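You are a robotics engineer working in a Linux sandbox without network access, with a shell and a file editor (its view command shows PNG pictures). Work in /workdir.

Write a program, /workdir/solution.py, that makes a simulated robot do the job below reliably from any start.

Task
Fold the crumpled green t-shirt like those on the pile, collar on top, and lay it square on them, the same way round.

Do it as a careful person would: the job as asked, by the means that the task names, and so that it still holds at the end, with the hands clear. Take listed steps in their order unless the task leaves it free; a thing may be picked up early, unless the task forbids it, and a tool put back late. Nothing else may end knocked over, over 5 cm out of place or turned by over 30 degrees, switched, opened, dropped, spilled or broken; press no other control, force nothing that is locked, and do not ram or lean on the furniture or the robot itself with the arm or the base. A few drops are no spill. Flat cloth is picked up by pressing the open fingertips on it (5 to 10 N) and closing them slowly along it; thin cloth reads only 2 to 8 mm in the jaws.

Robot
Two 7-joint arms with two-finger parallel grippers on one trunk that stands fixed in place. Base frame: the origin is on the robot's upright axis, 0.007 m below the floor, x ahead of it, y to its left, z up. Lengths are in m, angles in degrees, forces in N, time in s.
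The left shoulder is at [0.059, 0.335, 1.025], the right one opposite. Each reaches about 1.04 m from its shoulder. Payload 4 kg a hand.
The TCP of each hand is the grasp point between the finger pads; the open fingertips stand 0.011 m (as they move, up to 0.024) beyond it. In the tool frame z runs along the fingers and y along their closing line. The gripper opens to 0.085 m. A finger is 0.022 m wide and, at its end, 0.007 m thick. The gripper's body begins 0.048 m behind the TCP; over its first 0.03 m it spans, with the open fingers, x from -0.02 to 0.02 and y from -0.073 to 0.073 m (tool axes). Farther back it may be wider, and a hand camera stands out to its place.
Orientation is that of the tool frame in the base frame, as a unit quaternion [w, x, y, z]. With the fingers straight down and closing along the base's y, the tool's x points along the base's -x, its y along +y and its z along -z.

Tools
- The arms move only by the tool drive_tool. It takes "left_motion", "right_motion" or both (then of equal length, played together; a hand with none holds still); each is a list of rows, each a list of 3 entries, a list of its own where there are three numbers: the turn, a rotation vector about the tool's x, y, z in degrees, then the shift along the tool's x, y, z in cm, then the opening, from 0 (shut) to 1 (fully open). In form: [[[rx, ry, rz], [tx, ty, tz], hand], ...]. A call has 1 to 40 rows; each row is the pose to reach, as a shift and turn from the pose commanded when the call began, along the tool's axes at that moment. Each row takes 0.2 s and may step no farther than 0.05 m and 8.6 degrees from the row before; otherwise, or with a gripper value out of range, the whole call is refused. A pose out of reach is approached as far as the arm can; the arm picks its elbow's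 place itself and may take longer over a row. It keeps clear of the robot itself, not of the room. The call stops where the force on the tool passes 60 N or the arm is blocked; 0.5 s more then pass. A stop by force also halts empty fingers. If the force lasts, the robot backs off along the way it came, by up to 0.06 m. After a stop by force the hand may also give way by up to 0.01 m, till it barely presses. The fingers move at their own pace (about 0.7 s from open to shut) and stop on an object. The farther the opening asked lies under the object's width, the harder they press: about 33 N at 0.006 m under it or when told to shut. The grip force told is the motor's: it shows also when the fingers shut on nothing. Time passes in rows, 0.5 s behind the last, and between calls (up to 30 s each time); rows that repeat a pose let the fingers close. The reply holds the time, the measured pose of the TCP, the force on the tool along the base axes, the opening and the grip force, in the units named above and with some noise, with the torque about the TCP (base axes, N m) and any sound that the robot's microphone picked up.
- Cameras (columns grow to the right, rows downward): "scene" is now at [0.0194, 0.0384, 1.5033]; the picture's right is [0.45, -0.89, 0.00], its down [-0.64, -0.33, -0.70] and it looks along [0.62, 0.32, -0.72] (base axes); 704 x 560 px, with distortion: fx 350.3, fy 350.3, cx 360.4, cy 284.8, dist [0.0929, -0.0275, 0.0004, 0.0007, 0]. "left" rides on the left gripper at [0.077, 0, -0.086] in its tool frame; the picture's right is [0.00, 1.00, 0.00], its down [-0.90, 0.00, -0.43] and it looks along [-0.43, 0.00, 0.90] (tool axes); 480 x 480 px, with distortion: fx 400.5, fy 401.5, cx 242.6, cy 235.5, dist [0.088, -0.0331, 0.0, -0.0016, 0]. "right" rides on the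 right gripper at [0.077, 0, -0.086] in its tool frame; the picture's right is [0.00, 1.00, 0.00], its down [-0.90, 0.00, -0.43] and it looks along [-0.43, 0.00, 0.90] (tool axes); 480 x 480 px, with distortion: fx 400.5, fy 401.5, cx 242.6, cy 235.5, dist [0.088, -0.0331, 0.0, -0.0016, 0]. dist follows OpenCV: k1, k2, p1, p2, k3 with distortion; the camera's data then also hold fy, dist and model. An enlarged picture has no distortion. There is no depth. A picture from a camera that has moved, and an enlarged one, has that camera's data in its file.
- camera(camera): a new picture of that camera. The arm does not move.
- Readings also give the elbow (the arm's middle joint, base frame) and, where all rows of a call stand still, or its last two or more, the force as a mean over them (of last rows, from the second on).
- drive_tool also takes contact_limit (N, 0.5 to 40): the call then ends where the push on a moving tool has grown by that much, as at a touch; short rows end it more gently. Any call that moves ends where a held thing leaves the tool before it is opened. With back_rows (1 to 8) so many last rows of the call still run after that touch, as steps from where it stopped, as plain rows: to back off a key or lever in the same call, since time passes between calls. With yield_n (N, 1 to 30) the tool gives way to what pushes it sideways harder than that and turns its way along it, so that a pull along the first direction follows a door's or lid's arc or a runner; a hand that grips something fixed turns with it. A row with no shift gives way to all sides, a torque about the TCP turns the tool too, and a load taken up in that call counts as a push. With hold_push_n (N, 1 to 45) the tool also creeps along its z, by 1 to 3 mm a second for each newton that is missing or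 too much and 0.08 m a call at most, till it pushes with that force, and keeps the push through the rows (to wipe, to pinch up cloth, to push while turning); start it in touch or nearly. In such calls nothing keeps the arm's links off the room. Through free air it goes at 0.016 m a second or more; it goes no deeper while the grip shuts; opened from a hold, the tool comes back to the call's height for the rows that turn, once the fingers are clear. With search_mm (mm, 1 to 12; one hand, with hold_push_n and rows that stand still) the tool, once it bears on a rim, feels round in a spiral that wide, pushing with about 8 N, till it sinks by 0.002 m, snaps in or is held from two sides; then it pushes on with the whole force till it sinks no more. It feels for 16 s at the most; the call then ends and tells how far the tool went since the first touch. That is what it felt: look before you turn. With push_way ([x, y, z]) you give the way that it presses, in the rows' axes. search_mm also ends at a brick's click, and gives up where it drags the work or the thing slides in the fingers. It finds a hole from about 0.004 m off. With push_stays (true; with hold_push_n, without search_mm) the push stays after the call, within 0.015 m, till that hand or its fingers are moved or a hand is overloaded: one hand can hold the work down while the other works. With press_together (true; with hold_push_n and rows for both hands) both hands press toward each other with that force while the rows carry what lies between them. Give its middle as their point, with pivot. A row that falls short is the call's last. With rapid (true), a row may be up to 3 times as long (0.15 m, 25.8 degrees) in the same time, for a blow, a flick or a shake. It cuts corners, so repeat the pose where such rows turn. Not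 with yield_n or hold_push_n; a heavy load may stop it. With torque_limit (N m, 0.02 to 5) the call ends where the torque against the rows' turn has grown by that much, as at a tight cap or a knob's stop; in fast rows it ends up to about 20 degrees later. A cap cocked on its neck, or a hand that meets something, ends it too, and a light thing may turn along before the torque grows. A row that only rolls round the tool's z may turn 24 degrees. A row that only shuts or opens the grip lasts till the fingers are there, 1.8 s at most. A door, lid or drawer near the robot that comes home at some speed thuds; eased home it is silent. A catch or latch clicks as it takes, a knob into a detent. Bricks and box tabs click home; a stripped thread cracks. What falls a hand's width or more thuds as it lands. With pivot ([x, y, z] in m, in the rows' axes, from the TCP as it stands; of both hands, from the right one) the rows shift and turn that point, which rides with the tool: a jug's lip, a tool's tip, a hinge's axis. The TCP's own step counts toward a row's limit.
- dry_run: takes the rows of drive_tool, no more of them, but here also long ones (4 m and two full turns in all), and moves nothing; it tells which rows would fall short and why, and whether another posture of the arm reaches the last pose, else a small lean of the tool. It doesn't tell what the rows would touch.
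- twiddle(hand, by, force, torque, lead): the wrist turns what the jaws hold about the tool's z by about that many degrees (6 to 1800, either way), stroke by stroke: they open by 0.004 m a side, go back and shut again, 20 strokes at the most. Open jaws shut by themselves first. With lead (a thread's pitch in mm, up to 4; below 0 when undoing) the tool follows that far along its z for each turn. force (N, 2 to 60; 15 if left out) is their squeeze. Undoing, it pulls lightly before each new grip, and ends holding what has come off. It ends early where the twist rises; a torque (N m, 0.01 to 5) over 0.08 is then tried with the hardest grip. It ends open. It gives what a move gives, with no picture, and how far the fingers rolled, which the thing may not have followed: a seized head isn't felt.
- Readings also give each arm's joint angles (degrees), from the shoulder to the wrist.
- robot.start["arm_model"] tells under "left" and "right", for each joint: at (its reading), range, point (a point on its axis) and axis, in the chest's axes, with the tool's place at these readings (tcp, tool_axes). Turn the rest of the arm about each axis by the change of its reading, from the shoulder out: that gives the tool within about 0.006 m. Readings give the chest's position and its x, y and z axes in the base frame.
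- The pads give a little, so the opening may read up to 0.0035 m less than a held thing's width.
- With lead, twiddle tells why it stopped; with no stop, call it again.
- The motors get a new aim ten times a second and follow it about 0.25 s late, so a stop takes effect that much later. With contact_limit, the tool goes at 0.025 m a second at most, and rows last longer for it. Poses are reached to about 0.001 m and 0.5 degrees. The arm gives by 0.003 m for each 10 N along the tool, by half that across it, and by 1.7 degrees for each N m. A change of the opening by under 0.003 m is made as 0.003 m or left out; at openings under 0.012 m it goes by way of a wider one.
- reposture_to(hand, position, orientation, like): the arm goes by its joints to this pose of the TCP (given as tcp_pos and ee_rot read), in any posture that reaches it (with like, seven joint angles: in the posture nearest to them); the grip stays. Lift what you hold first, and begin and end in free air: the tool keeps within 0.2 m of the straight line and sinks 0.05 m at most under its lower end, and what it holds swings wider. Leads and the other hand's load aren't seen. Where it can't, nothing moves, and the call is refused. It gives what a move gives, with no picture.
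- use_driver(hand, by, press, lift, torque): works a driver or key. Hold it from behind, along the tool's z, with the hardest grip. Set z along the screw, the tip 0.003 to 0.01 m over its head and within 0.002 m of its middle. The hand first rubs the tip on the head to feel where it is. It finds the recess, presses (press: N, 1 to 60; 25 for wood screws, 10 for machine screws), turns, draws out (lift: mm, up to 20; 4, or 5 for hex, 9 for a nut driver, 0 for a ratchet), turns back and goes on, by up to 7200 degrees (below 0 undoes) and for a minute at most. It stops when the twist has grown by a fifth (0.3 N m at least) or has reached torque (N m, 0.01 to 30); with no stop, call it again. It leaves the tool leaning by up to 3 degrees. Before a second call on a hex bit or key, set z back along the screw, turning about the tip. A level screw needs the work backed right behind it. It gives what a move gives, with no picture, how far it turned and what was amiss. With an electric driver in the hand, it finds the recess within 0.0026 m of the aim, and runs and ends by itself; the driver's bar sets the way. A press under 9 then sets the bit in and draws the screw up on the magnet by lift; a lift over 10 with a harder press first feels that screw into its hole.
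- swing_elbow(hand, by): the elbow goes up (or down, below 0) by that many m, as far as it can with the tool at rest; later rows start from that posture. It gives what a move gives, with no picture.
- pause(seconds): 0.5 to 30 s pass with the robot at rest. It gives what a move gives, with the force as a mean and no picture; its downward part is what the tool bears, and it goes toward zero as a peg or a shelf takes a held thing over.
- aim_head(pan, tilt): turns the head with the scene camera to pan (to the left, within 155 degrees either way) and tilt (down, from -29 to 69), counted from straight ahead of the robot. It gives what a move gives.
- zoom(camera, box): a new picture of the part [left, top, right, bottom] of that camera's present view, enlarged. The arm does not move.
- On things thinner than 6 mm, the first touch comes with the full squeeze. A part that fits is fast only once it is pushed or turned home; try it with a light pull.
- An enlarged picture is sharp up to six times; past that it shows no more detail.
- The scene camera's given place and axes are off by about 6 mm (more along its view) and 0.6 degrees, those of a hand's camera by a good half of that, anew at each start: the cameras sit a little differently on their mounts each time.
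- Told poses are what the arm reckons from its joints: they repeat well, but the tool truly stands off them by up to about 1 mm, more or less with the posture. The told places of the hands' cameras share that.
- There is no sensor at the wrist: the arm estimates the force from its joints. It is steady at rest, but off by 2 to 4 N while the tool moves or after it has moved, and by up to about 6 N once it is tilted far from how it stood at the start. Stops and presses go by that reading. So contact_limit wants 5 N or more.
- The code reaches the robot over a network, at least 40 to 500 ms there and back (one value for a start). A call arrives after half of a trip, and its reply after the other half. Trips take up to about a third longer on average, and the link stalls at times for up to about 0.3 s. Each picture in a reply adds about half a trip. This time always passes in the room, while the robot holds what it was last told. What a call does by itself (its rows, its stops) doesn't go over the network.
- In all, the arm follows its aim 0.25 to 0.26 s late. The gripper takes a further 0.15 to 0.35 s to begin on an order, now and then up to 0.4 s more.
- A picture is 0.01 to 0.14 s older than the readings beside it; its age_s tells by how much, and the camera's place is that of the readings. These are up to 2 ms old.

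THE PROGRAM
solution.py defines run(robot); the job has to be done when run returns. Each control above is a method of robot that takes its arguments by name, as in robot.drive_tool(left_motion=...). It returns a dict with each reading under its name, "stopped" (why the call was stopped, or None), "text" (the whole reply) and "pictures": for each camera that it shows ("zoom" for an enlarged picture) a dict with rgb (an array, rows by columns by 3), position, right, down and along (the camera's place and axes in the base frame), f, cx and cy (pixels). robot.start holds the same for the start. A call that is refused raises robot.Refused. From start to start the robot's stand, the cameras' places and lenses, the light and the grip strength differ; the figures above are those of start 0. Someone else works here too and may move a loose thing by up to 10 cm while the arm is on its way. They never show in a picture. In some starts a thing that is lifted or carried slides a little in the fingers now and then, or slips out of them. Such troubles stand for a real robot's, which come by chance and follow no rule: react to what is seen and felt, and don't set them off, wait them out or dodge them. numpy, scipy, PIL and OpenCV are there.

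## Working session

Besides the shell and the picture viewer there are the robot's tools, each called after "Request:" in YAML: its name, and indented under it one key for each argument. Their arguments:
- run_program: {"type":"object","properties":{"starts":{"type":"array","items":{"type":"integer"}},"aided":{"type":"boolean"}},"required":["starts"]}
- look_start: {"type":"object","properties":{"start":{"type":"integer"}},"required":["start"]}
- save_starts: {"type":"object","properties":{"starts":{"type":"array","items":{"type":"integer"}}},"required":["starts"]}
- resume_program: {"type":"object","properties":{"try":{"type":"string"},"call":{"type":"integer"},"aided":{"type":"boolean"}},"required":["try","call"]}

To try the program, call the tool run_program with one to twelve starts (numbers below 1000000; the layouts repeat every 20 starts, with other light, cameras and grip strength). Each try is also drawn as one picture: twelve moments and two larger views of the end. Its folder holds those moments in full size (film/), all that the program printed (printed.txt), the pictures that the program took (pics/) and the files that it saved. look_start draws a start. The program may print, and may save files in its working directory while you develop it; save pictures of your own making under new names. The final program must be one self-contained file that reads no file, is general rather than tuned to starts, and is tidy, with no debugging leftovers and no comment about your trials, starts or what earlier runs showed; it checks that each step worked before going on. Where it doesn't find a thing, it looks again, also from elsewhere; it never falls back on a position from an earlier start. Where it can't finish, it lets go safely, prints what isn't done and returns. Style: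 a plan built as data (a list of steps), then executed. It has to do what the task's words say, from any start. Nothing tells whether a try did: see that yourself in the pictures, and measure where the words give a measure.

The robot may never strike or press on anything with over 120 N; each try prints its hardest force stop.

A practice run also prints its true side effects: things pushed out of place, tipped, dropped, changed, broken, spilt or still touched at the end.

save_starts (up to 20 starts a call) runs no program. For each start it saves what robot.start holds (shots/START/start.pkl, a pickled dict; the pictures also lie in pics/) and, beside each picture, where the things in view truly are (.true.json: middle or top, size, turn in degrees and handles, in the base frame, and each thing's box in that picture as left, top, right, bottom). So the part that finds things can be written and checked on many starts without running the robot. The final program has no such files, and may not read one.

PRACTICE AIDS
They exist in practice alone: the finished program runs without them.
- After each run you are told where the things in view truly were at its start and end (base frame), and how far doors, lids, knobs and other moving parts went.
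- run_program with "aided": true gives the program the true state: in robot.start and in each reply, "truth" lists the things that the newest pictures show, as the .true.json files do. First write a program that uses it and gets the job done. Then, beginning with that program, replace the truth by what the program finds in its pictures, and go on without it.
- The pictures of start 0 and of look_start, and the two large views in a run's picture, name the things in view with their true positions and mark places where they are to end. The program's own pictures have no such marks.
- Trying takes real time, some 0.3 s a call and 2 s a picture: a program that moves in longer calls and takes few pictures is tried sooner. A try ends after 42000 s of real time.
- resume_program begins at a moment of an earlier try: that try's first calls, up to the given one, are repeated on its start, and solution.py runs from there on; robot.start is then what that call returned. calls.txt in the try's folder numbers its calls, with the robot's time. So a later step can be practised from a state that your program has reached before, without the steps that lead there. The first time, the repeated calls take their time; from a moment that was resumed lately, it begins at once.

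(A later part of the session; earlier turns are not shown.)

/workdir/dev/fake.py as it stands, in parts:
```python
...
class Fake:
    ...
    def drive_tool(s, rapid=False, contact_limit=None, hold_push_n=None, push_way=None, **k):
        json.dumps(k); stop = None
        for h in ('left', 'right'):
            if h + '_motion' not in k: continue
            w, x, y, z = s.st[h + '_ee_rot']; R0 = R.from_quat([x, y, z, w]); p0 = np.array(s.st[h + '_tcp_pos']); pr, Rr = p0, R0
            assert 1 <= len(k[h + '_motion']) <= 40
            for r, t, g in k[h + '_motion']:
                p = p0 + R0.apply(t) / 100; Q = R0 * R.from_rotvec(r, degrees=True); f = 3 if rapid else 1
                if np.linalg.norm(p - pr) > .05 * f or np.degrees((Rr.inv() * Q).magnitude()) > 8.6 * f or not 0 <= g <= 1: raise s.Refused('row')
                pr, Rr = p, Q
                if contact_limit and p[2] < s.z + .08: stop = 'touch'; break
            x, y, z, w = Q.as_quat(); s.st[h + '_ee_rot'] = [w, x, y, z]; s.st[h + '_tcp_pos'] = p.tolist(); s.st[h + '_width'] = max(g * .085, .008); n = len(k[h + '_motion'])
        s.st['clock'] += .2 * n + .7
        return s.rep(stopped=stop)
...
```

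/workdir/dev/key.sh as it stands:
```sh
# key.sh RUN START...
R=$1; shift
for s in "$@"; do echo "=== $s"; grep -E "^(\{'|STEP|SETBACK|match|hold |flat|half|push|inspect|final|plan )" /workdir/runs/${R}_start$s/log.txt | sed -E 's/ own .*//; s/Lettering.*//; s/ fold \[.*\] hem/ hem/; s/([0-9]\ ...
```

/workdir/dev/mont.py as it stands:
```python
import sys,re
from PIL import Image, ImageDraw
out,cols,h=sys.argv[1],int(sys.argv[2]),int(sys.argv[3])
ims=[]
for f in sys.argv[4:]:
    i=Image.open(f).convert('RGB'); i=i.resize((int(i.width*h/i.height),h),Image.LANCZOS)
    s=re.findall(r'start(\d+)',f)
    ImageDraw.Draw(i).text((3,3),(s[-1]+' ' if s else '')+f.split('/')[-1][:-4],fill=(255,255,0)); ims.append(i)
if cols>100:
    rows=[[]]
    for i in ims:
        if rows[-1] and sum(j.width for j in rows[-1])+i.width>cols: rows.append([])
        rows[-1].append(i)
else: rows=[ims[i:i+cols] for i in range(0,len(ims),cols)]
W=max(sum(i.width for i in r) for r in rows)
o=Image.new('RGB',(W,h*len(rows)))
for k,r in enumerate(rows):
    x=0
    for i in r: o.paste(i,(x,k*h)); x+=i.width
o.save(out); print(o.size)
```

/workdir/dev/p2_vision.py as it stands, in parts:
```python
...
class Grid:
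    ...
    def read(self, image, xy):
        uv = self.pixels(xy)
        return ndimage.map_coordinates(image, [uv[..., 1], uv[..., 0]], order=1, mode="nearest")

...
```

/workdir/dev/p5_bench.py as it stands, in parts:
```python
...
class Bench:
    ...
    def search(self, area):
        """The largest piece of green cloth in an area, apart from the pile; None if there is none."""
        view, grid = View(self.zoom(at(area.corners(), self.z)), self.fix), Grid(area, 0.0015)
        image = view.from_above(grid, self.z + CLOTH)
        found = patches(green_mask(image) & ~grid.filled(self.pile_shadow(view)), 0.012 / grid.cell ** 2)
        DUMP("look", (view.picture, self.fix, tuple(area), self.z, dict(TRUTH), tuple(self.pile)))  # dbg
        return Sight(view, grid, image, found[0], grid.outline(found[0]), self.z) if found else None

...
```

View /tmp/a.jpg

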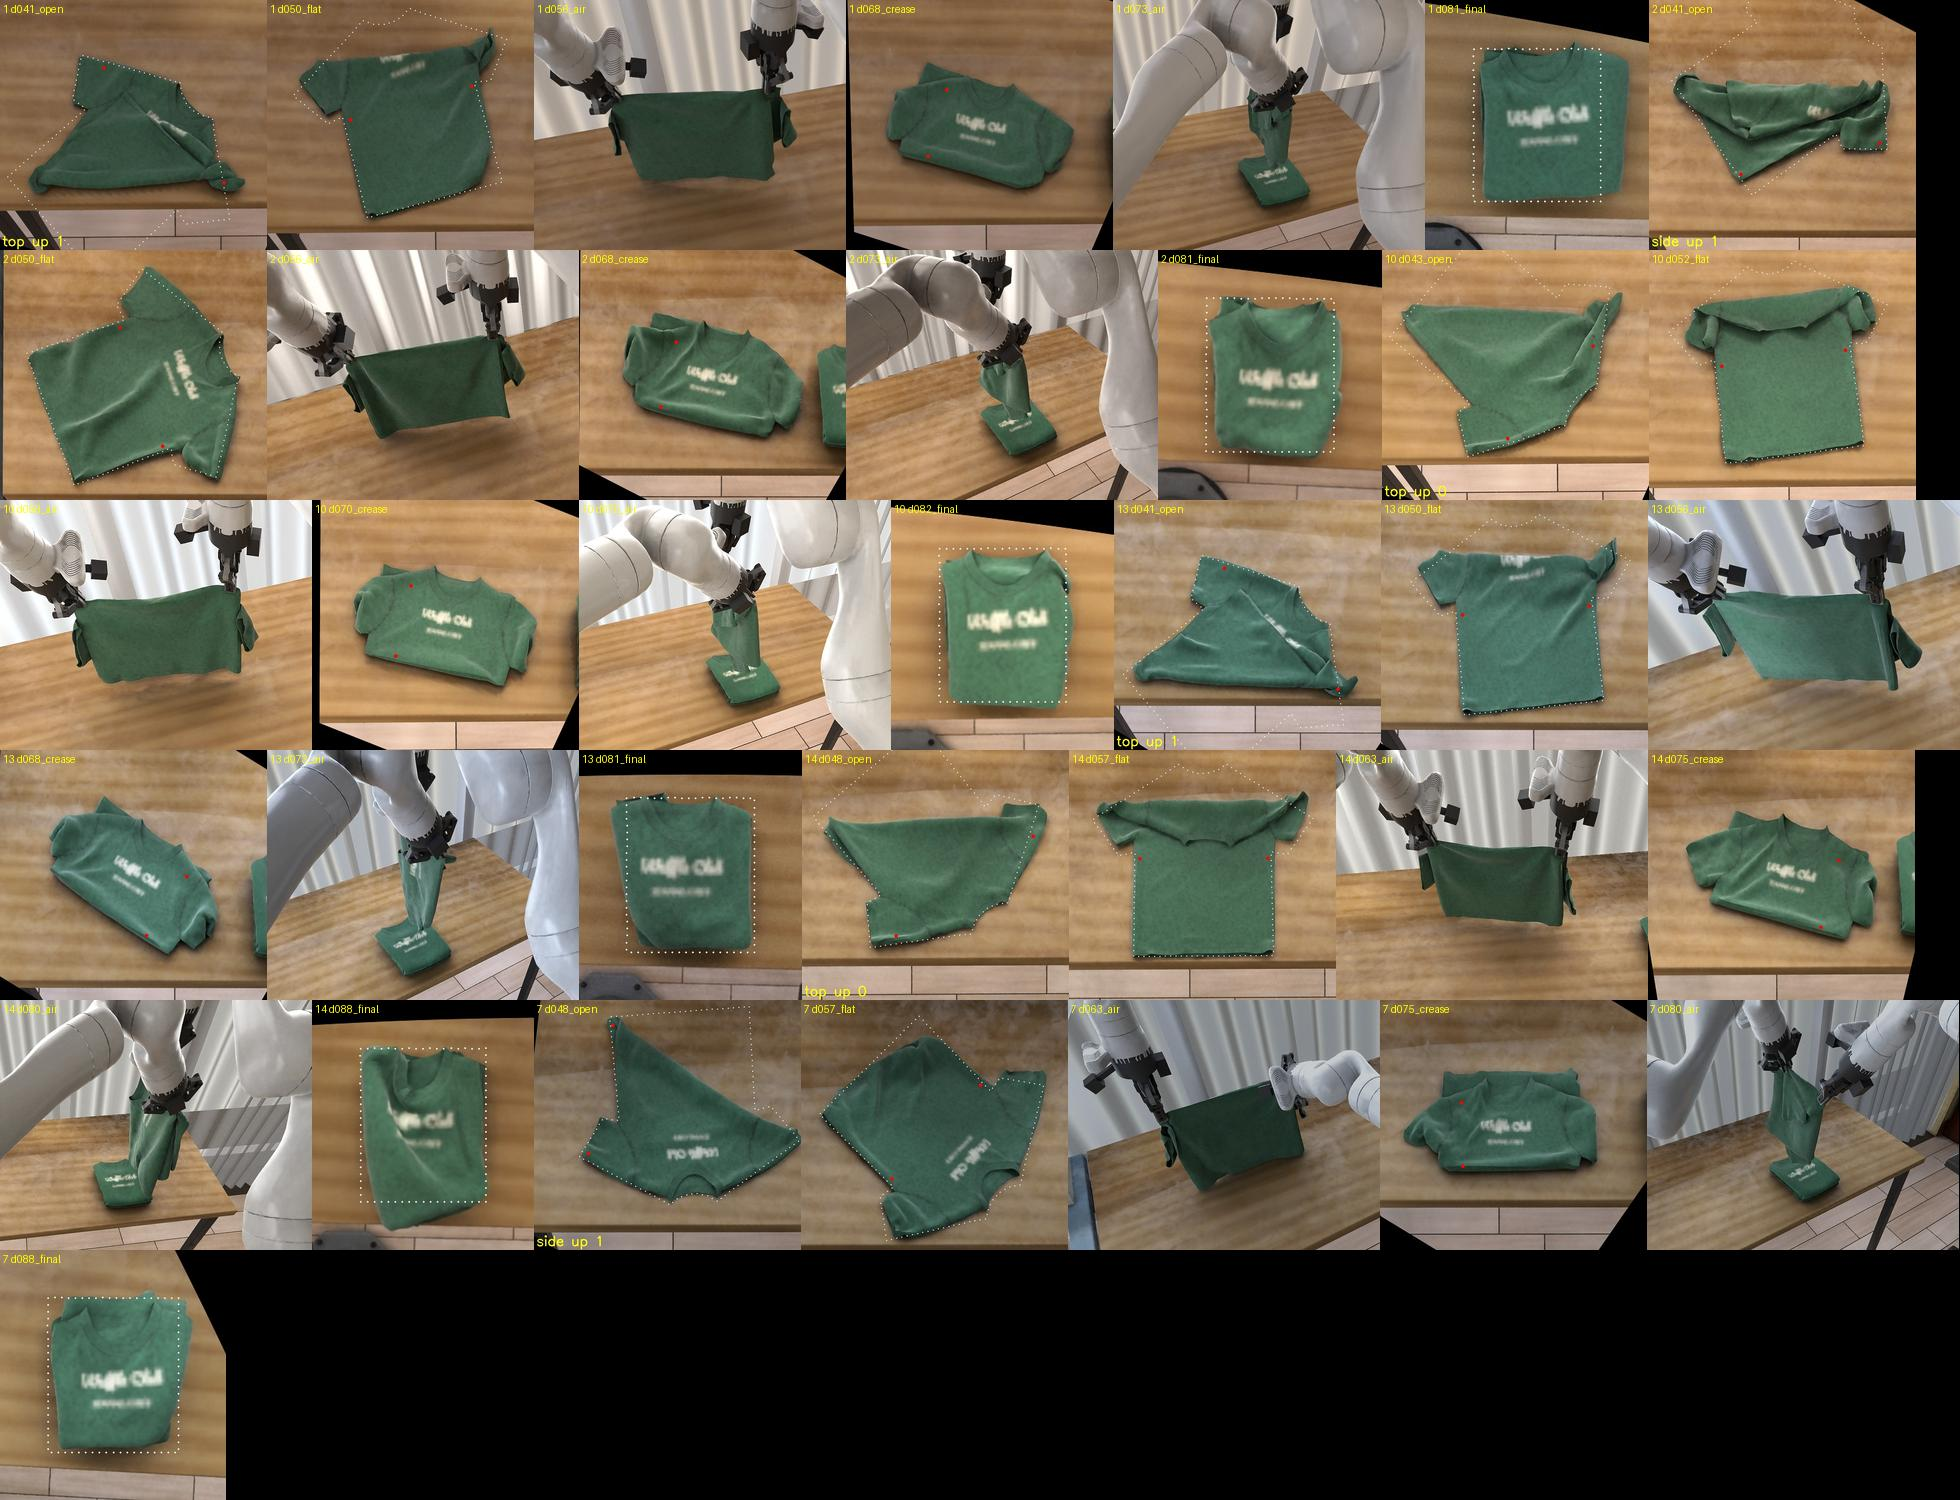

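```bash
cd /workdir/runs; sed -i 's/|half|/|half: slope XXX|/' ../dev/key.sh; sh ../dev/key.sh 013 0 3 12 15 5 19 | sed "s/('left', 'right')/LR/g; s/('right', 'left')/RL/g; s/ True/T/g; s/False/F/g"| cut -c1-1700; python ../dev/mont.py /tmp/a.jpg 2000 200 $(for s in 0 3 12 15; do ls 013_start$s/d*_{open,flat,half,final,heap,rope}.jpg 2>/dev/null | sort; done)
```

```text
=== 0
{'tops': (0, 0.006, 0.008), 'hem': -0.04, 'comp': 0.02, 'lane': -0.02, 'way': -40, 'shift': 60, 'raise': 0.0}|STEP find the shirt 0|STEP have the shirt 44|STEP spread the shirt 44|match 0.42 up 0 cover 0.26|plan 0 cost 147 skew -16 LR tilt 0.0 grip 0|match 1.02 up 0 cover 0.70|hold top|plan 0 cost 113 skew -16 RL tilt 40.0 grip 6|match 1.40 up 1 cover 0.83|flat? [0.002 0.003] [0.002 0.003] [T T T T]|STEP fold its lower 174|plan 0 cost 218 skew 40 LR tilt 25.0 grip 31|STEP slide the pile 207|SETBACK the pile cannot be made out|STEP have the shirt 251|SETBACK the pile cannot be made out|STEP have the shirt 256|SETBACK the pile cannot be made out|STEP have the shirt 263|SETBACK the pile cannot be made out|STEP have the shirt 269|SETBACK the pile cannot be made out|STEP have the shirt 277|SETBACK the pile cannot be made out|STEP have the shirt 283|SETBACK the pile cannot be made out|STEP have the shirt 290|SETBACK the pile cannot be made out|STEP have the shirt 296|SETBACK the pile cannot be made out|STEP have the shirt 303|SETBACK the pile cannot be made out|push 9.0 left Pose(tip=array([0.855, 0.109, 0.75 ]), heading=-42.621, lean=array([ 22.075, -20.315]), gap=0.085) short 0.0|
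=== 3
{'tops': (0, 0.006, 0.008), 'hem': -0.04, 'comp': 0.02, 'lane': 0.04, 'way': 40, 'shift': 60, 'raise': 0.0}|STEP find the shirt 0|STEP have the shirt 45|STEP spread the shirt 45|match 0.43 up 0 cover 0.27|plan 0 cost 79 skew 0 LR tilt 0.0 grip 0|match 0.54 up 0 cover 0.48|hold side|hold top|plan 0 cost 153 skew -16 RL tilt 40.0 grip 33|match 0.99 up 1 cover 0.84|flat? [0.004 0.004] [0.004 0.002] [T T T T]|STEP fold its lower 202|plan 0 cost 220 skew 40 LR tilt 25.0 grip 26|STEP slide the pile 237|SETBACK the pile cannot be made out|STEP have the shirt 298|SETBACK the pile cannot be made out|STEP have the shirt 305|SETBACK the pile cannot be made out|
=== 12
{'tops': (0, 0.006, 0.008), 'hem': -0.04, 'comp': 0.02, 'lane': 0.04, 'way': -40, 'shift': 60, 'raise': 0.03}|STEP find the shirt 0|STEP have the shirt 45|STEP spread the shirt 45|match 0.47 up 0 cover 0.27|plan 0 cost 167 skew 0 LR tilt 0.0 grip 0|match 0.32 up 1 cover 0.45|flat? [0.002 0.143] [0.02  0.141] [T F T F]|plan 0 cost 163 skew -16 LR tilt 0.0 grip 0|match 0.30 up 1 cover 0.40|flat? [0.121 0.002] [0.002 0.019] [F T F F]|plan 0 cost 168 skew -16 LR tilt 0.0 grip 0|match 0.58 up 1 cover 0.58|flat? [0.09  0.002] [0.129 0.03 ] [F T T T]|hold top|hold side|plan 0 cost 165 skew -16 LR tilt 0.0 grip 0|match 1.15 up 0 cover 0.77|hold top|plan 0 cost 121 skew -16 RL tilt 40.0 grip 6|
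=== 15
{'tops': (0.006, 0, 0.012), 'hem': -0.04, 'comp': 0.02, 'lane': 0.04, 'way': 40, 'shift': 60, 'raise': 0.02}|STEP find the shirt 0|STEP have the shirt 46|STEP spread the shirt 46|match 0.37 up 0 cover 0.28|SETBACK row 1 steps farther than a row can; nothing moved|STEP have the shirt 79|STEP spread the shirt 79|match 0.31 up 0 cover 0.24|plan 0 cost 119 skew 8 LR tilt 0.0 grip 0|match 0.99 up 0 cover 0.70|hold top|plan 0 cost 322 skew 0 RL tilt 40.0 grip 27|match 1.00 up 1 cover 0.93|flat? [0.004 0.009] [0.001 0.002] [T T T T]|STEP fold its lower 181|plan 3 cost 389 skew 0 LR tilt 25.0 grip 159|SETBACK a move was stopped: stopped in row 17 (right hand): the held thing left the tool; the commanded pose is now the measured one|STEP have the shirt 215|STEP spread the shirt 215|match 0.45 up 1 cover 0.53|SETBACK row 1 steps farther than a row can; nothing moved|STEP have the shirt 244|STEP spread the shirt 244|match 0.31 up 1 cover 0.24|plan 0 cost 119 skew 8 LR tilt 0.0 grip 0|
=== 5
{'tops': (0, 0.006, 0.008), 'hem': -0.04, 'comp': 0.02, 'lane': -0.02, 'way': -40, 'shift': 60, 'raise': 0.0}|STEP find the shirt 0|STEP have the shirt 49|STEP spread the shirt 49|match 0.39 up 0 cover 0.26|plan 0 cost 28 skew 0 LR tilt 0.0 grip 0|match 0.88 up 0 cover 0.57|hold top|plan 56 cost 317 skew -80 LR tilt 40.0 grip 12|match 1.09 up 1 cover 0.71|flat? [0.003 0.001] [0.003 0.002] [F T F F]|hold side|plan 0 cost 258 skew -24 LR tilt 0.0 grip 78|match 1.05 up 1 cover 0.87|flat? [0.007 0.001] [0.007 0.01 ] [T T T T]|STEP fold its lower 181|plan 0 cost 216 skew 0 LR tilt 25.0 grip 79|SETBACK the chest does not lie smooth on top|STEP have the shirt 220|STEP spread the shirt 220|match 0.49 up 0 cover 0.53|hold top|plan 0 cost 28 skew 0 LR tilt 0.0 grip 0|match 1.10 up 1 cover 0.77|flat?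 [0.051 0.002] [0.119 0.023] [T T T T]|hold top|plan 0 cost 100 skew 0 LR tilt 0.0 grip 24|match 1.26 up 1 cover 1.04|flat? [0.008 0.005] [0.002 0.002] [T T T T]|STEP fold its lower 323|plan 0 cost 145 skew -32 LR tilt 25.0 grip 15|STEP slide the pile 355|STEP fold the sides 375|STEP have it lie 415|final|inspect [ 0.02  -0.006 -0.005 -0.002] [0.008 0.011] -3.185 |STEP push the pile 424|push 9.0 right Pose(tip=array([ 0.632, -0.155,  0.736]), heading=-90.184, lean=array([ -0.097, -30.   ]), gap=0.085) short 0.0|push 9.0 right Pose(tip=array([ 0.713, -0.523,  0.736]), heading=-90.184, lean=array([ -0.097, -30.   ]), gap=0.085) short 0.0|
=== 19
{'tops': (0, 0.006, 0.008), 'hem': -0.04, 'comp': 0.02, 'lane': 0.04, 'way': -40, 'shift': 60, 'raise': 0.02}|STEP find the shirt 0|STEP have the shirt 40|STEP spread the shirt 40|match 0.36 up 0 cover 0.26|plan 0 cost 55 skew 8 LR tilt 0.0 grip 0|match 0.35 up 0 cover 0.51|plan 0 cost 54 skew 8 LR tilt 0.0 grip 0|match 0.36 up 0 cover 0.54|plan 0 cost 55 skew 0 LR tilt 0.0 grip 0|match 1.15 up 0 cover 0.65|hold top|hold side|plan 0 cost 223 skew 0 LR tilt 40.0 grip 33|match 0.88 up 1 cover 0.82|flat? [0.003 0.017] [0.054 0.08 ] [T T T T]|hold top|hold side|plan 0 cost 180 skew 0 LR tilt 0.0 grip 0|match 0.72 up 1 cover 0.76|flat? [0.002 0.018] [0.003 0.016] [T F T T]|hold top|hold side|plan 0 cost 180 skew 0 LR tilt 0.0 grip 0|match 1.21 up 1 cover 0.89|flat? [0.015 0.005] [0.003 0.024] [T T T T]|STEP fold its lower 297|plan 0 cost 244 skew -16 LR tilt 25.0 grip 83|STEP slide the pile 330|STEP fold the sides 343|STEP have it lie 381|final|inspect [ 0.006  0.017 -0.001  0.015] [-0.015  0.006] 2.508 |STEP push the pile 389|push 19.0 right Pose(tip=array([ 0.708, -0.11 ,  0.758]), heading=-87.733, lean=array([ 11.633, -29.246]), gap=0.085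) short 0.0|
(1926, 1000)
```

View /tmp/a.jpg

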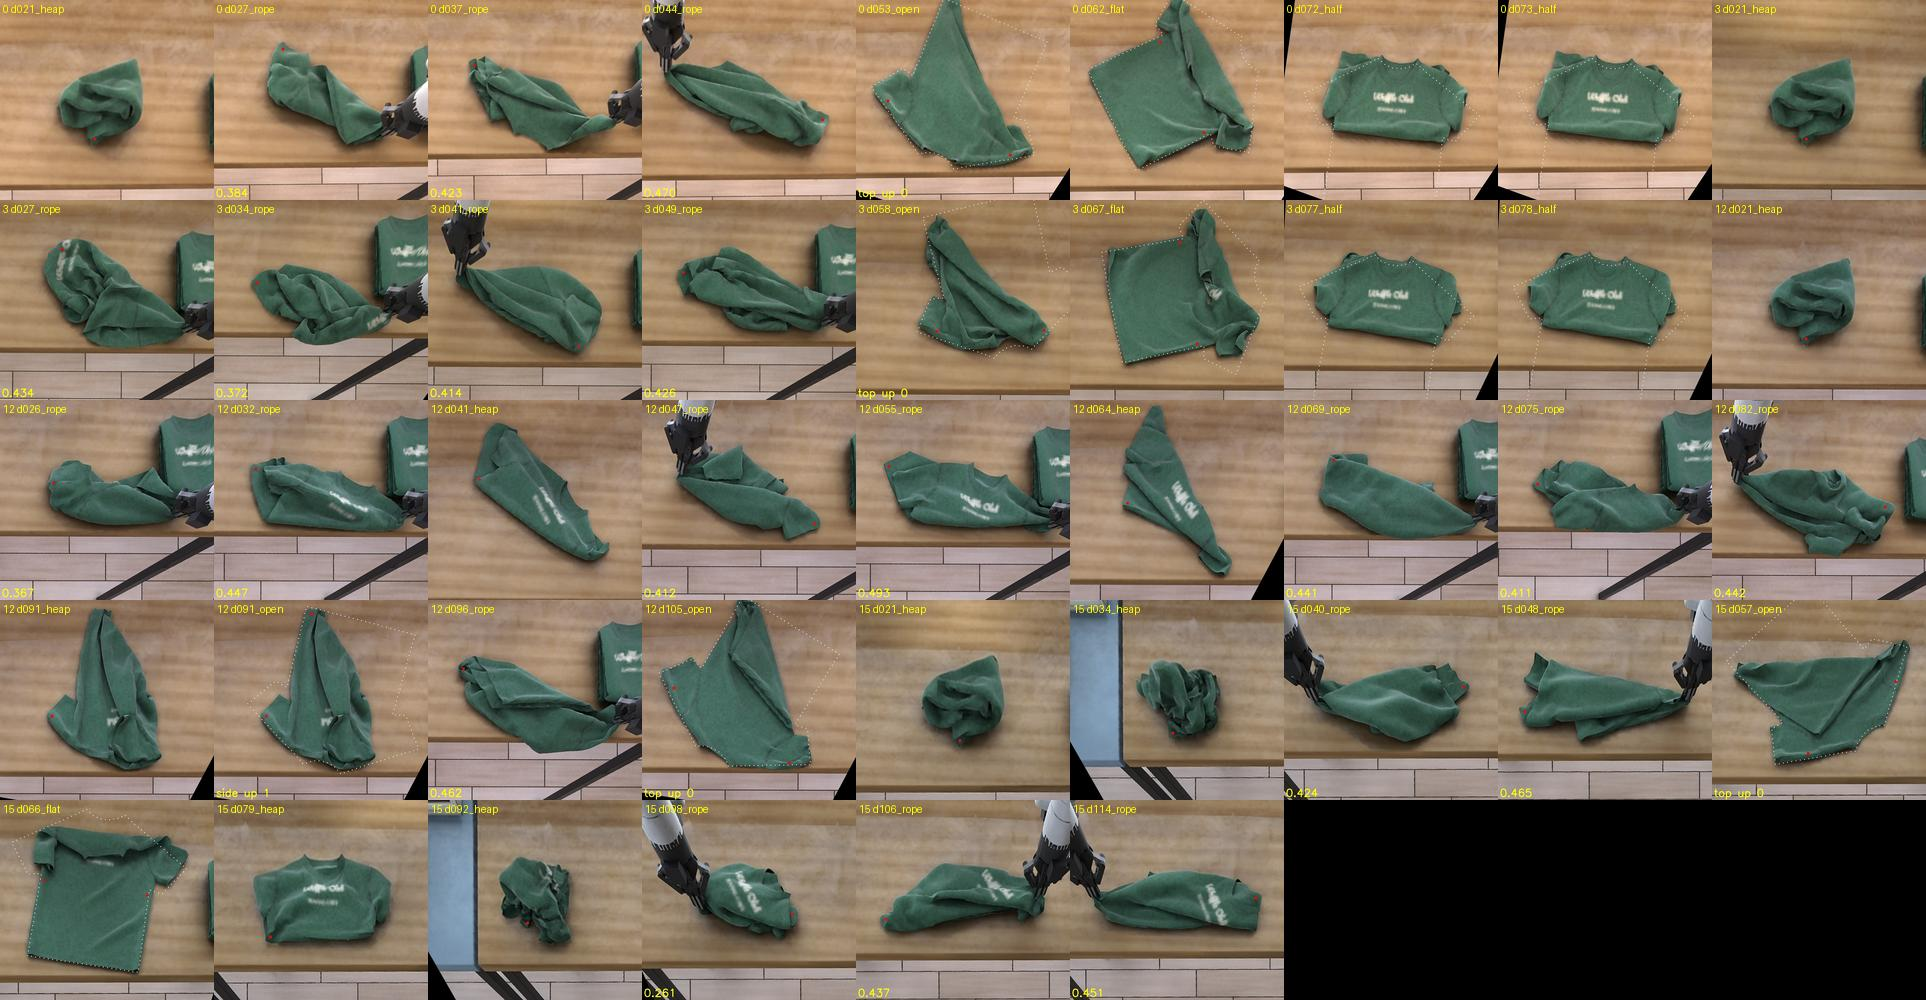

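```bash
cd /workdir/runs; for s in 0 3; do echo == $s; awk '/^STEP slide/{p=1} /^SETBACK/{if(p&&++n==1)exit} p' 013_start$s/log.txt | grep -E -A1 "hold_push|^pile" | grep -E "hold_push|^pile|hd " | sed -E 's/Rect\(centre=array//g; s/Lettering\(frame=/L/; s/([0-9]\.[0-9]{4})[0-9]+/\1/g; s/half=array//g; s/angle=//g' | cut -c1-170; done; for s in 7 5; do echo == $s;  awk '/^STEP push/{p=1} p' 013_start$s/log.txt | grep -v truth | sed -E 's/Rect\(centre=array//g; s/Lettering\(frame=/L/; s/([0-9]\.[0-9]{4})[0-9]+/\1/g; s/half=array//g; s/angle=//g' | cut -c1-170; grep -m2 "^pile" 013_start$s/log.txt | cut -c1-100; done; ls 013_start0/pics | sed -n '25,45p' | tr '\n' ' '
```

```text
== 0
pile ([0.959, 0.04 ]), 47.1364, ([0.109, 0.092])) L([0.943, 0.044]), -129.1787, ([0.015, 0.03 ])), area=0.0024) [([0.957, 0.043, 0.779], 49.0), ([0.97, 0.046, 0.757], 46.
#76 t=218 drive_tool rows 14 real 6 sim 3.6 {'hold_push_n': 16.0, 'push_way': [-0.4694, -6.9388e-17, 0.8829]} 
      l [0.808 0.136 0.755] hd -17 ln 12 w 0.0000 F [2.4, -1.0, 1.3] g 25.9 j [19, 72, 20, 32, -20, 66, 9]
pile ([0.929, 0.057]), 46.5271, ([0.105, 0.105])) L([0.894, 0.074]), -133.0119, ([0.015, 0.03 ])), area=0.0025) [([0.908, 0.074, 0.779], 46.0), ([0.967, 0.048, 0.757], 46
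#82 t=230 drive_tool rows 12 real 6 sim 3.1 {'hold_push_n': 16.0, 'push_way': [-0.4067, -1.3183e-16, 0.9135]} 
      l [0.809 0.136 0.754] hd -16 ln 12 w 0.0000 F [-0.3, -3.3, 2.4] g 26.7 j [19, 72, 18, 32, -19, 66, 8]
pile ([0.929, 0.058]), 47.0998, ([0.105, 0.111])) L([0.89 , 0.078]), -132.5323, ([0.015, 0.03 ])), area=0.0025) [([0.904, 0.078, 0.779], 46.0), ([0.971, 0.045, 0.757], 47
#88 t=243 drive_tool rows 12 real 6 sim 3.3 {'hold_push_n': 16.0, 'push_way': [-0.4067, -1.0408e-16, 0.9135]} 
      l [0.81  0.132 0.761] hd -16 ln 12 w 0.0000 F [2.8, -0.4, 8.5] g 26.5 j [18, 72, 17, 31, -18, 66, 7]
pile ([0.926, 0.059]), 47.8162, ([0.105, 0.117])) L([0.882, 0.084]), -131.7345, ([0.015, 0.03 ])), area=0.0025) [([0.895, 0.084, 0.778], 47.0), ([0.974, 0.044, 0.757], 47
pile ([0.926, 0.059]), 47.7645, ([0.105, 0.116])) L([0.883, 0.085]), -130.6624, ([0.014, 0.029])), area=0.0023) [([0.895, 0.084, 0.778], 47.0), ([0.974, 0.044, 0.757], 47
== 3
pile ([0.954, 0.107]), 50.1312, ([0.111, 0.093])) L([0.936, 0.111]), -126.5588, ([0.015, 0.03 ])), area=0.0026) [([0.945, 0.112, 0.777], 52.0), ([0.958, 0.115, 0.756], 49
#81 t=247 drive_tool rows 14 real 6 sim 3.6 {'hold_push_n': 16.0, 'push_way': [-0.3987, -1.1796e-16, 0.9170]} 
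      l [0.795 0.197 0.752] hd -13 ln 7 w 0.0000 F [1.3, 0.6, -0.1] g 28.4 j [14, 72, 15, 33, -16, 70, 8]
pile ([0.929, 0.121]), 50.4718, ([0.107, 0.107])) L([0.892, 0.136]), -128.3555, ([0.016, 0.03 ])), area=0.0027) [([0.9, 0.138, 0.777], 50.0), ([0.961, 0.115, 0.756], 51.0
#87 t=261 drive_tool rows 13 real 5 sim 3.4 {'hold_push_n': 16.0, 'push_way': [-0.3583, -1.3877e-16, 0.9335]} 
      l [0.796 0.195 0.749] hd -12 ln 7 w 0.0000 F [-0.2, -0.2, -0.3] g 21.4 j [13, 72, 13, 31, -13, 70, 6]
pile ([0.933, 0.119]), 51.4631, ([0.107, 0.109])) L([0.894, 0.135]), -127.7373, ([0.015, 0.03 ])), area=0.0027) [([0.902, 0.137, 0.777], 51.0), ([0.967, 0.113, 0.756], 51
#93 t=274 drive_tool rows 13 real 5 sim 3.4 {'hold_push_n': 16.0, 'push_way': [-0.3665, -1.2490e-16, 0.9304]} 
      l [0.794 0.194 0.749] hd -12 ln 7 w 0.0000 F [-0.9, 0.3, -1.7] g 30.1 j [13, 72, 10, 32, -10, 70, 5]
pile ([0.933, 0.118]), 52.0789, ([0.107, 0.112])) L([0.891, 0.136]), -126.8114, ([0.015, 0.03 ])), area=0.0025) [([0.9, 0.137, 0.777], 52.0), ([0.971, 0.112, 0.756], 52.0
#99 t=288 drive_tool rows 13 real 6 sim 3.3 {'hold_push_n': 16.0, 'push_way': [-0.3665, -1.1796e-16, 0.9304]} 
      l [0.802 0.193 0.768] hd -13 ln 8 w 0.0000 F [3.3, -1.3, 11.9] g 30.0 j [12, 72, 9, 29, -9, 72, 5]
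pile ([0.888, 0.141]), 57.7721, ([0.108, 0.159])) L([0.815, 0.173]), -118.5513, ([0.015, 0.033])), area=0.0028) [([0.833, 0.176, 0.769], 52.0), ([0.965, 0.116, 0.756], 53
pile ([0.888, 0.141]), 57.8379, ([0.107, 0.158])) L([0.816, 0.174]), -118.9581, ([0.014, 0.033])), area=0.0026) [([0.833, 0.176, 0.769], 52.0), ([0.965, 0.116, 0.756], 53
== 7
STEP push the pile back to its place 272.4
push 46.2 left Pose(tip=array([0.767, 0.096, 0.757]), heading=-65.9069, lean=array([ 51.237, -30.053]), gap=0.0400) short 0.0
#90 t=276 drive_tool rows 13 real 2 sim 4.0 {'rapid': True} 
      l [0.741 0.118 0.772] hd -66 ln 60 w 0.0404 F [-1.1, -1.3, -0.4] g 0.0 j [-16, 67, -37, 106, 7, -37, 74]
      err mm {'l': array([-0., -2., -5.]), 'r': array([ 0.,  0., -0.])}
#91 t=282 drive_tool rows 26 real 58 sim 6.0  
      l [ 0.931 -0.051  0.753] hd -66 ln 60 w 0.0400 F [-0.5, -4.0, 2.8] g 0.0 j [13, 81, -24, 47, -11, -4, 74]
      err mm {'l': array([ 0., -3., -4.]), 'r': array([ 0.,  0., -0.])}
#92 t=286 drive_tool rows 15 real 3 sim 3.8 {'rapid': True} 
      l [0.246 0.681 1.026] hd 62 ln 1 w 0.0504 F [0.5, 0.6, -0.9] g 0.1 j [-28, 14, 45, 93, -11, 77, 12]
      err mm {'l': array([-2., -2., -4.]), 'r': array([ 0.,  0., -0.])}
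#93 t=286 zoom rows 0 real 1 sim 0.0  
pile ([ 1.052, -0.087]), 66.0841, ([0.122, 0.132])) L([ 1.053, -0.118]), -107.5732, ([0.014, 0.038])), area=0.0028) [([1.042, -0.083, 0.742], 67.0), ([1.052, -0.097, 0.76
#94 t=289 drive_tool rows 7 real 2 sim 3.0  
      l [0.246 0.681 1.057] hd 62 ln 0 w 0.0252 F [-0.6, 0.1, -2.7] g 0.0 j [-27, 14, 46, 88, -10, 82, 11]
      r [ 0.25  -0.686  1.05 ] hd -62 ln 0 w 0.0248 F [-0.5, -1.7, -0.3] g 0.1 j [-34, 14, 37, 88, -9, 81, 10]
#95 t=289 zoom rows 0 real 1 sim 0.0  
pile ([ 1.052, -0.087]), 66.1115, ([0.122, 0.132])) L([ 1.053, -0.118]), -107.6789, ([0.014, 0.038])), area=0.0028) [([1.042, -0.083, 0.742], 67.0), ([1.052, -0.097, 0.76
pile Rect(centre=array([ 1.039, -0.144]), angle=39.70745271468553, half=array([0.112, 0.095])) Lette
pile Rect(centre=array([ 1.041, -0.144]), angle=39.641728827881735, half=array([0.113, 0.096])) Lett
== 5
STEP push the pile back to its place 424.1
push 9.0 right Pose(tip=array([ 0.632, -0.155,  0.736]), heading=-90.1846, lean=array([ -0.097, -30.   ]), gap=0.085) short 0.0
#139 t=429 drive_tool rows 12 real 2 sim 4.7 {'rapid': True} 
      r [ 0.627 -0.121  0.752] hd -90 ln 30 w 0.0851 F [-1.0, -2.9, 2.8] g 0.1 j [45, 73, 38, 45, -10, 82, -114]
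      err mm {'l': array([-1.,  1., -5.]), 'r': array([-0., -1., -4.])}
#140 t=437 drive_tool rows 37 real 50 sim 8.3  
      r [ 0.68  -0.524  0.741] hd -91 ln 31 w 0.0865 F [1.8, -4.4, 13.5] g 2.5 j [15, 66, 39, 68, -6, 49, -85]
      err mm {'l': array([-2.,  2., -5.]), 'r': array([ 3., -5.,  6.])}
#141 t=440 drive_tool rows 9 real 12 sim 3.1 {'rapid': True} 
      r [ 0.249 -0.684  1.029] hd -62 ln 0 w 0.0501 F [0.0, -2.1, 1.7] g 0.0 j [-38, 14, 30, 91, -7, 77, 8]
      err mm {'l': array([-1.,  1., -5.]), 'r': array([ 1., -1., -1.])}
#142 t=440 zoom rows 0 real 1 sim 0.0  
pile ([ 0.705, -0.61 ]), 2.7211, ([0.134, 0.125])) L([ 0.695, -0.61 ]), -176.3641, ([0.012, 0.033])), area=0.0017) [([0.704, -0.596, 0.759], 4.0), ([0.687, -0.62, 0.779],
push 9.0 right Pose(tip=array([ 0.713, -0.523,  0.736]), heading=-90.1846, lean=array([ -0.097, -30.   ]), gap=0.085) short 0.0
#143 t=444 drive_tool rows 10 real 2 sim 4.0 {'rapid': True} 
      r [ 0.719 -0.49   0.753] hd -90 ln 30 w 0.0851 F [0.2, -2.1, 1.1] g 0.0 j [14, 70, 38, 53, -6, 62, -87]
      err mm {'l': array([-1.,  1., -5.]), 'r': array([ 1., -2., -3.])}
#144 t=447 drive_tool rows 10 real 13 sim 2.9  
      r [ 0.713 -0.522  0.733] hd -90 ln 30 w 0.0851 F [-0.8, -3.3, 1.6] g 0.0 j [12, 71, 38, 55, -6, 58, -85]
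      err mm {'l': array([-1.,  1., -5.]), 'r': array([-1., -2., -3.])}
#145 t=450 drive_tool rows 9 real 2 sim 3.3 {'rapid': True} 
      r [ 0.248 -0.684  1.029] hd -62 ln 0 w 0.0501 F [-1.5, -1.3, 0.4] g 0.0 j [-39, 14, 29, 91, -6, 77, 7]
      err mm {'l': array([-1.,  1., -5.]), 'r': array([ 1., -1., -1.])}
#146 t=450 zoom rows 0 real 1 sim 0.0  
pile ([ 0.693, -0.651]), -0.1154, ([0.138, 0.125])) L([ 0.684, -0.653]), -179.6474, ([0.013, 0.033])), area=0.0020) [([0.693, -0.638, 0.743], 0.0), ([0.678, -0.661, 0.764
pile Rect(centre=array([ 0.695, -0.653]), angle=0.05367275756779577, half=array([0.111, 0.092])) Let
pile Rect(centre=array([ 0.697, -0.655]), angle=-0.18462672530083069, half=array([0.112, 0.093])) Le
037_zoom.json 037_zoom.png 051_zoom.json 051_zoom.png 061_zoom.json 061_zoom.png 067_zoom.json 067_zoom.png 072_zoom.json 072_zoom.png 079_zoom.json 079_zoom.png 084_zoom.json 084_zoom.png 085_zoom.json 085_zoom.png 092_zoom.json 092_zoom.png 097_zoom.json 097_zoom.png 098_zoom.json 
```

```bash
cd /workdir/runs; cat > ../dev/pl.py <<'E'
import sys,re,numpy as np
for s in sys.argv[2:]:
    print('==',s); last=None; L=open(f'/workdir/runs/{sys.argv[1]}_start{s}/log.txt').read().split('\n'); t0=None; out=[]
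    for i,l in enumerate(L):
        if 'push_way' in l: out.append('slide[ln%s F%s]'%(re.search(r'ln (\d+)',L[i+1])[1],re.search(r'F (\[.*?\])',L[i+1])[1]))
        if l.startswith('push'): out.append('push')
        if l.startswith('final'): out.append('FOLD')
        if l.startswith('pile') and '[([' in l:
            t=sorted(eval(l[l.index('[(['):]),key=lambda x:-x[0][2])
            if t==last or len(t)<2: continue
            last=t; t0=t0 or t; a=np.radians(t0[0][1]); R=np.array([[np.cos(a),np.sin(a),0],[-np.sin(a),np.cos(a),0],[0,0,1]])
            f=lambda v:str(np.round(1000*R@v).astype(int).tolist()).replace(' ','')
            out.append('top%s%+.0f low-top%s%+.0f'%(f(np.subtract(t[0][0],t0[0][0])),t[0][1]-t0[0][1],f(np.subtract(t[1][0],t[0][0])),t[1][1]-t[0][1]))
    print(' | '.join(out))
E
python ../dev/pl.py 013 1 2 5 10 13 14 19 7; python ../dev/pl.py 012 1 2 5 10 13 14 19 7 0 3 2>&1 | head -20; grep -n "slide\|push" ../dev/e7.py | head -30
```

```text
== 1
top[0,0,0]+0 low-top[11,-8,-21]-3 | top[0,0,0]+0 low-top[10,-8,-21]-3 | slide[ln1 F[0.5, -6.8, 16.1]] | top[-31,246,-1]+0 low-top[11,-8,-20]-3 | FOLD | top[-31,247,0]+0 low-top[11,-9,-21]-3 | push | top[-8,8,0]-3 low-top[16,10,-21]+3
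== 2
top[0,0,0]+0 low-top[10,-8,-21]-2 | slide[ln1 F[1.0, -6.4, 15.2]] | top[-39,301,0]+1 low-top[10,-14,-21]-3 | FOLD | push | top[-11,5,0]-1 low-top[17,11,-21]+3
== 5
top[0,0,0]+0 low-top[11,-7,-21]-3 | slide[ln0 F[-0.3, -9.7, 17.1]] | top[-34,400,0]+0 low-top[10,-8,-21]-3 | FOLD | push | top[-7,26,15]-3 low-top[18,23,-20]+5 | push | top[-18,-14,0]-7 low-top[16,22,-21]+5
== 10
top[0,0,0]+0 low-top[10,-9,-22]-3 | slide[ln1 F[1.5, -8.3, 16.2]] | top[-37,249,0]-2 low-top[11,-10,-22]-3 | FOLD | push | top[-6,6,0]-2 low-top[16,12,-22]+3
== 13
top[0,0,0]+0 low-top[10,-8,-21]-3 | slide[ln1 F[0.6, -8.9, 17.0]] | top[-35,350,0]+0 low-top[10,-8,-21]-2 | FOLD | top[-35,349,0]+1 low-top[11,-7,-21]-3 | push | top[-4,8,0]-1 low-top[17,22,-21]+4
== 14
top[0,0,0]+0 low-top[10,-8,-22]-3 | slide[ln1 F[1.7, -7.0, 16.7]] | top[-21,149,-1]+0 low-top[11,-7,-21]-3 | FOLD | top[-21,149,0]+1 low-top[11,-7,-22]-3 | push | top[-8,4,0]-1 low-top[14,4,-22]+0
== 19
top[0,0,0]+0 low-top[10,-8,-21]-3 | slide[ln1 F[1.5, -7.4, 15.2]] | top[-21,150,0]+0 low-top[10,-7,-21]-3 | FOLD | push | top[5,-4,0]+2 low-top[14,22,-21]+4
== 7
top[0,0,0]+0 low-top[11,-7,-22]-2 | top[0,0,-1]+0 low-top[11,-7,-21]-2 | top[0,0,0]+0 low-top[11,-7,-22]-2 | slide[ln22 F[6.8, -6.2, 15.3]] | top[-32,250,-1]+4 low-top[12,-4,-21]-3 | FOLD | push | top[41,16,0]+26 low-top[2,17,-22]+0
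== 1

== 2

== 5

== 10

== 13

== 14

== 19

== 7

== 0

== 3
```

```bash
cd /workdir/runs; ls 013_start5/film; python ../dev/mont.py /tmp/a.jpg 1900 330 $(for s in 2 5 10 19 7 0 3; do ls 013_start$s/pics/*_zoom.png | tail -1; done) $(ls 013_start5/pics/*_zoom.png | tail -2 | head -1)
```

```text
00_0s.png
01_24s.png
02_44s.png
03_72s.png
04_99s.png
05_132s.png
06_161s.png
07_209s.png
08_250s.png
09_320s.png
10_376s.png
11_451s.png
(1648, 660)
```

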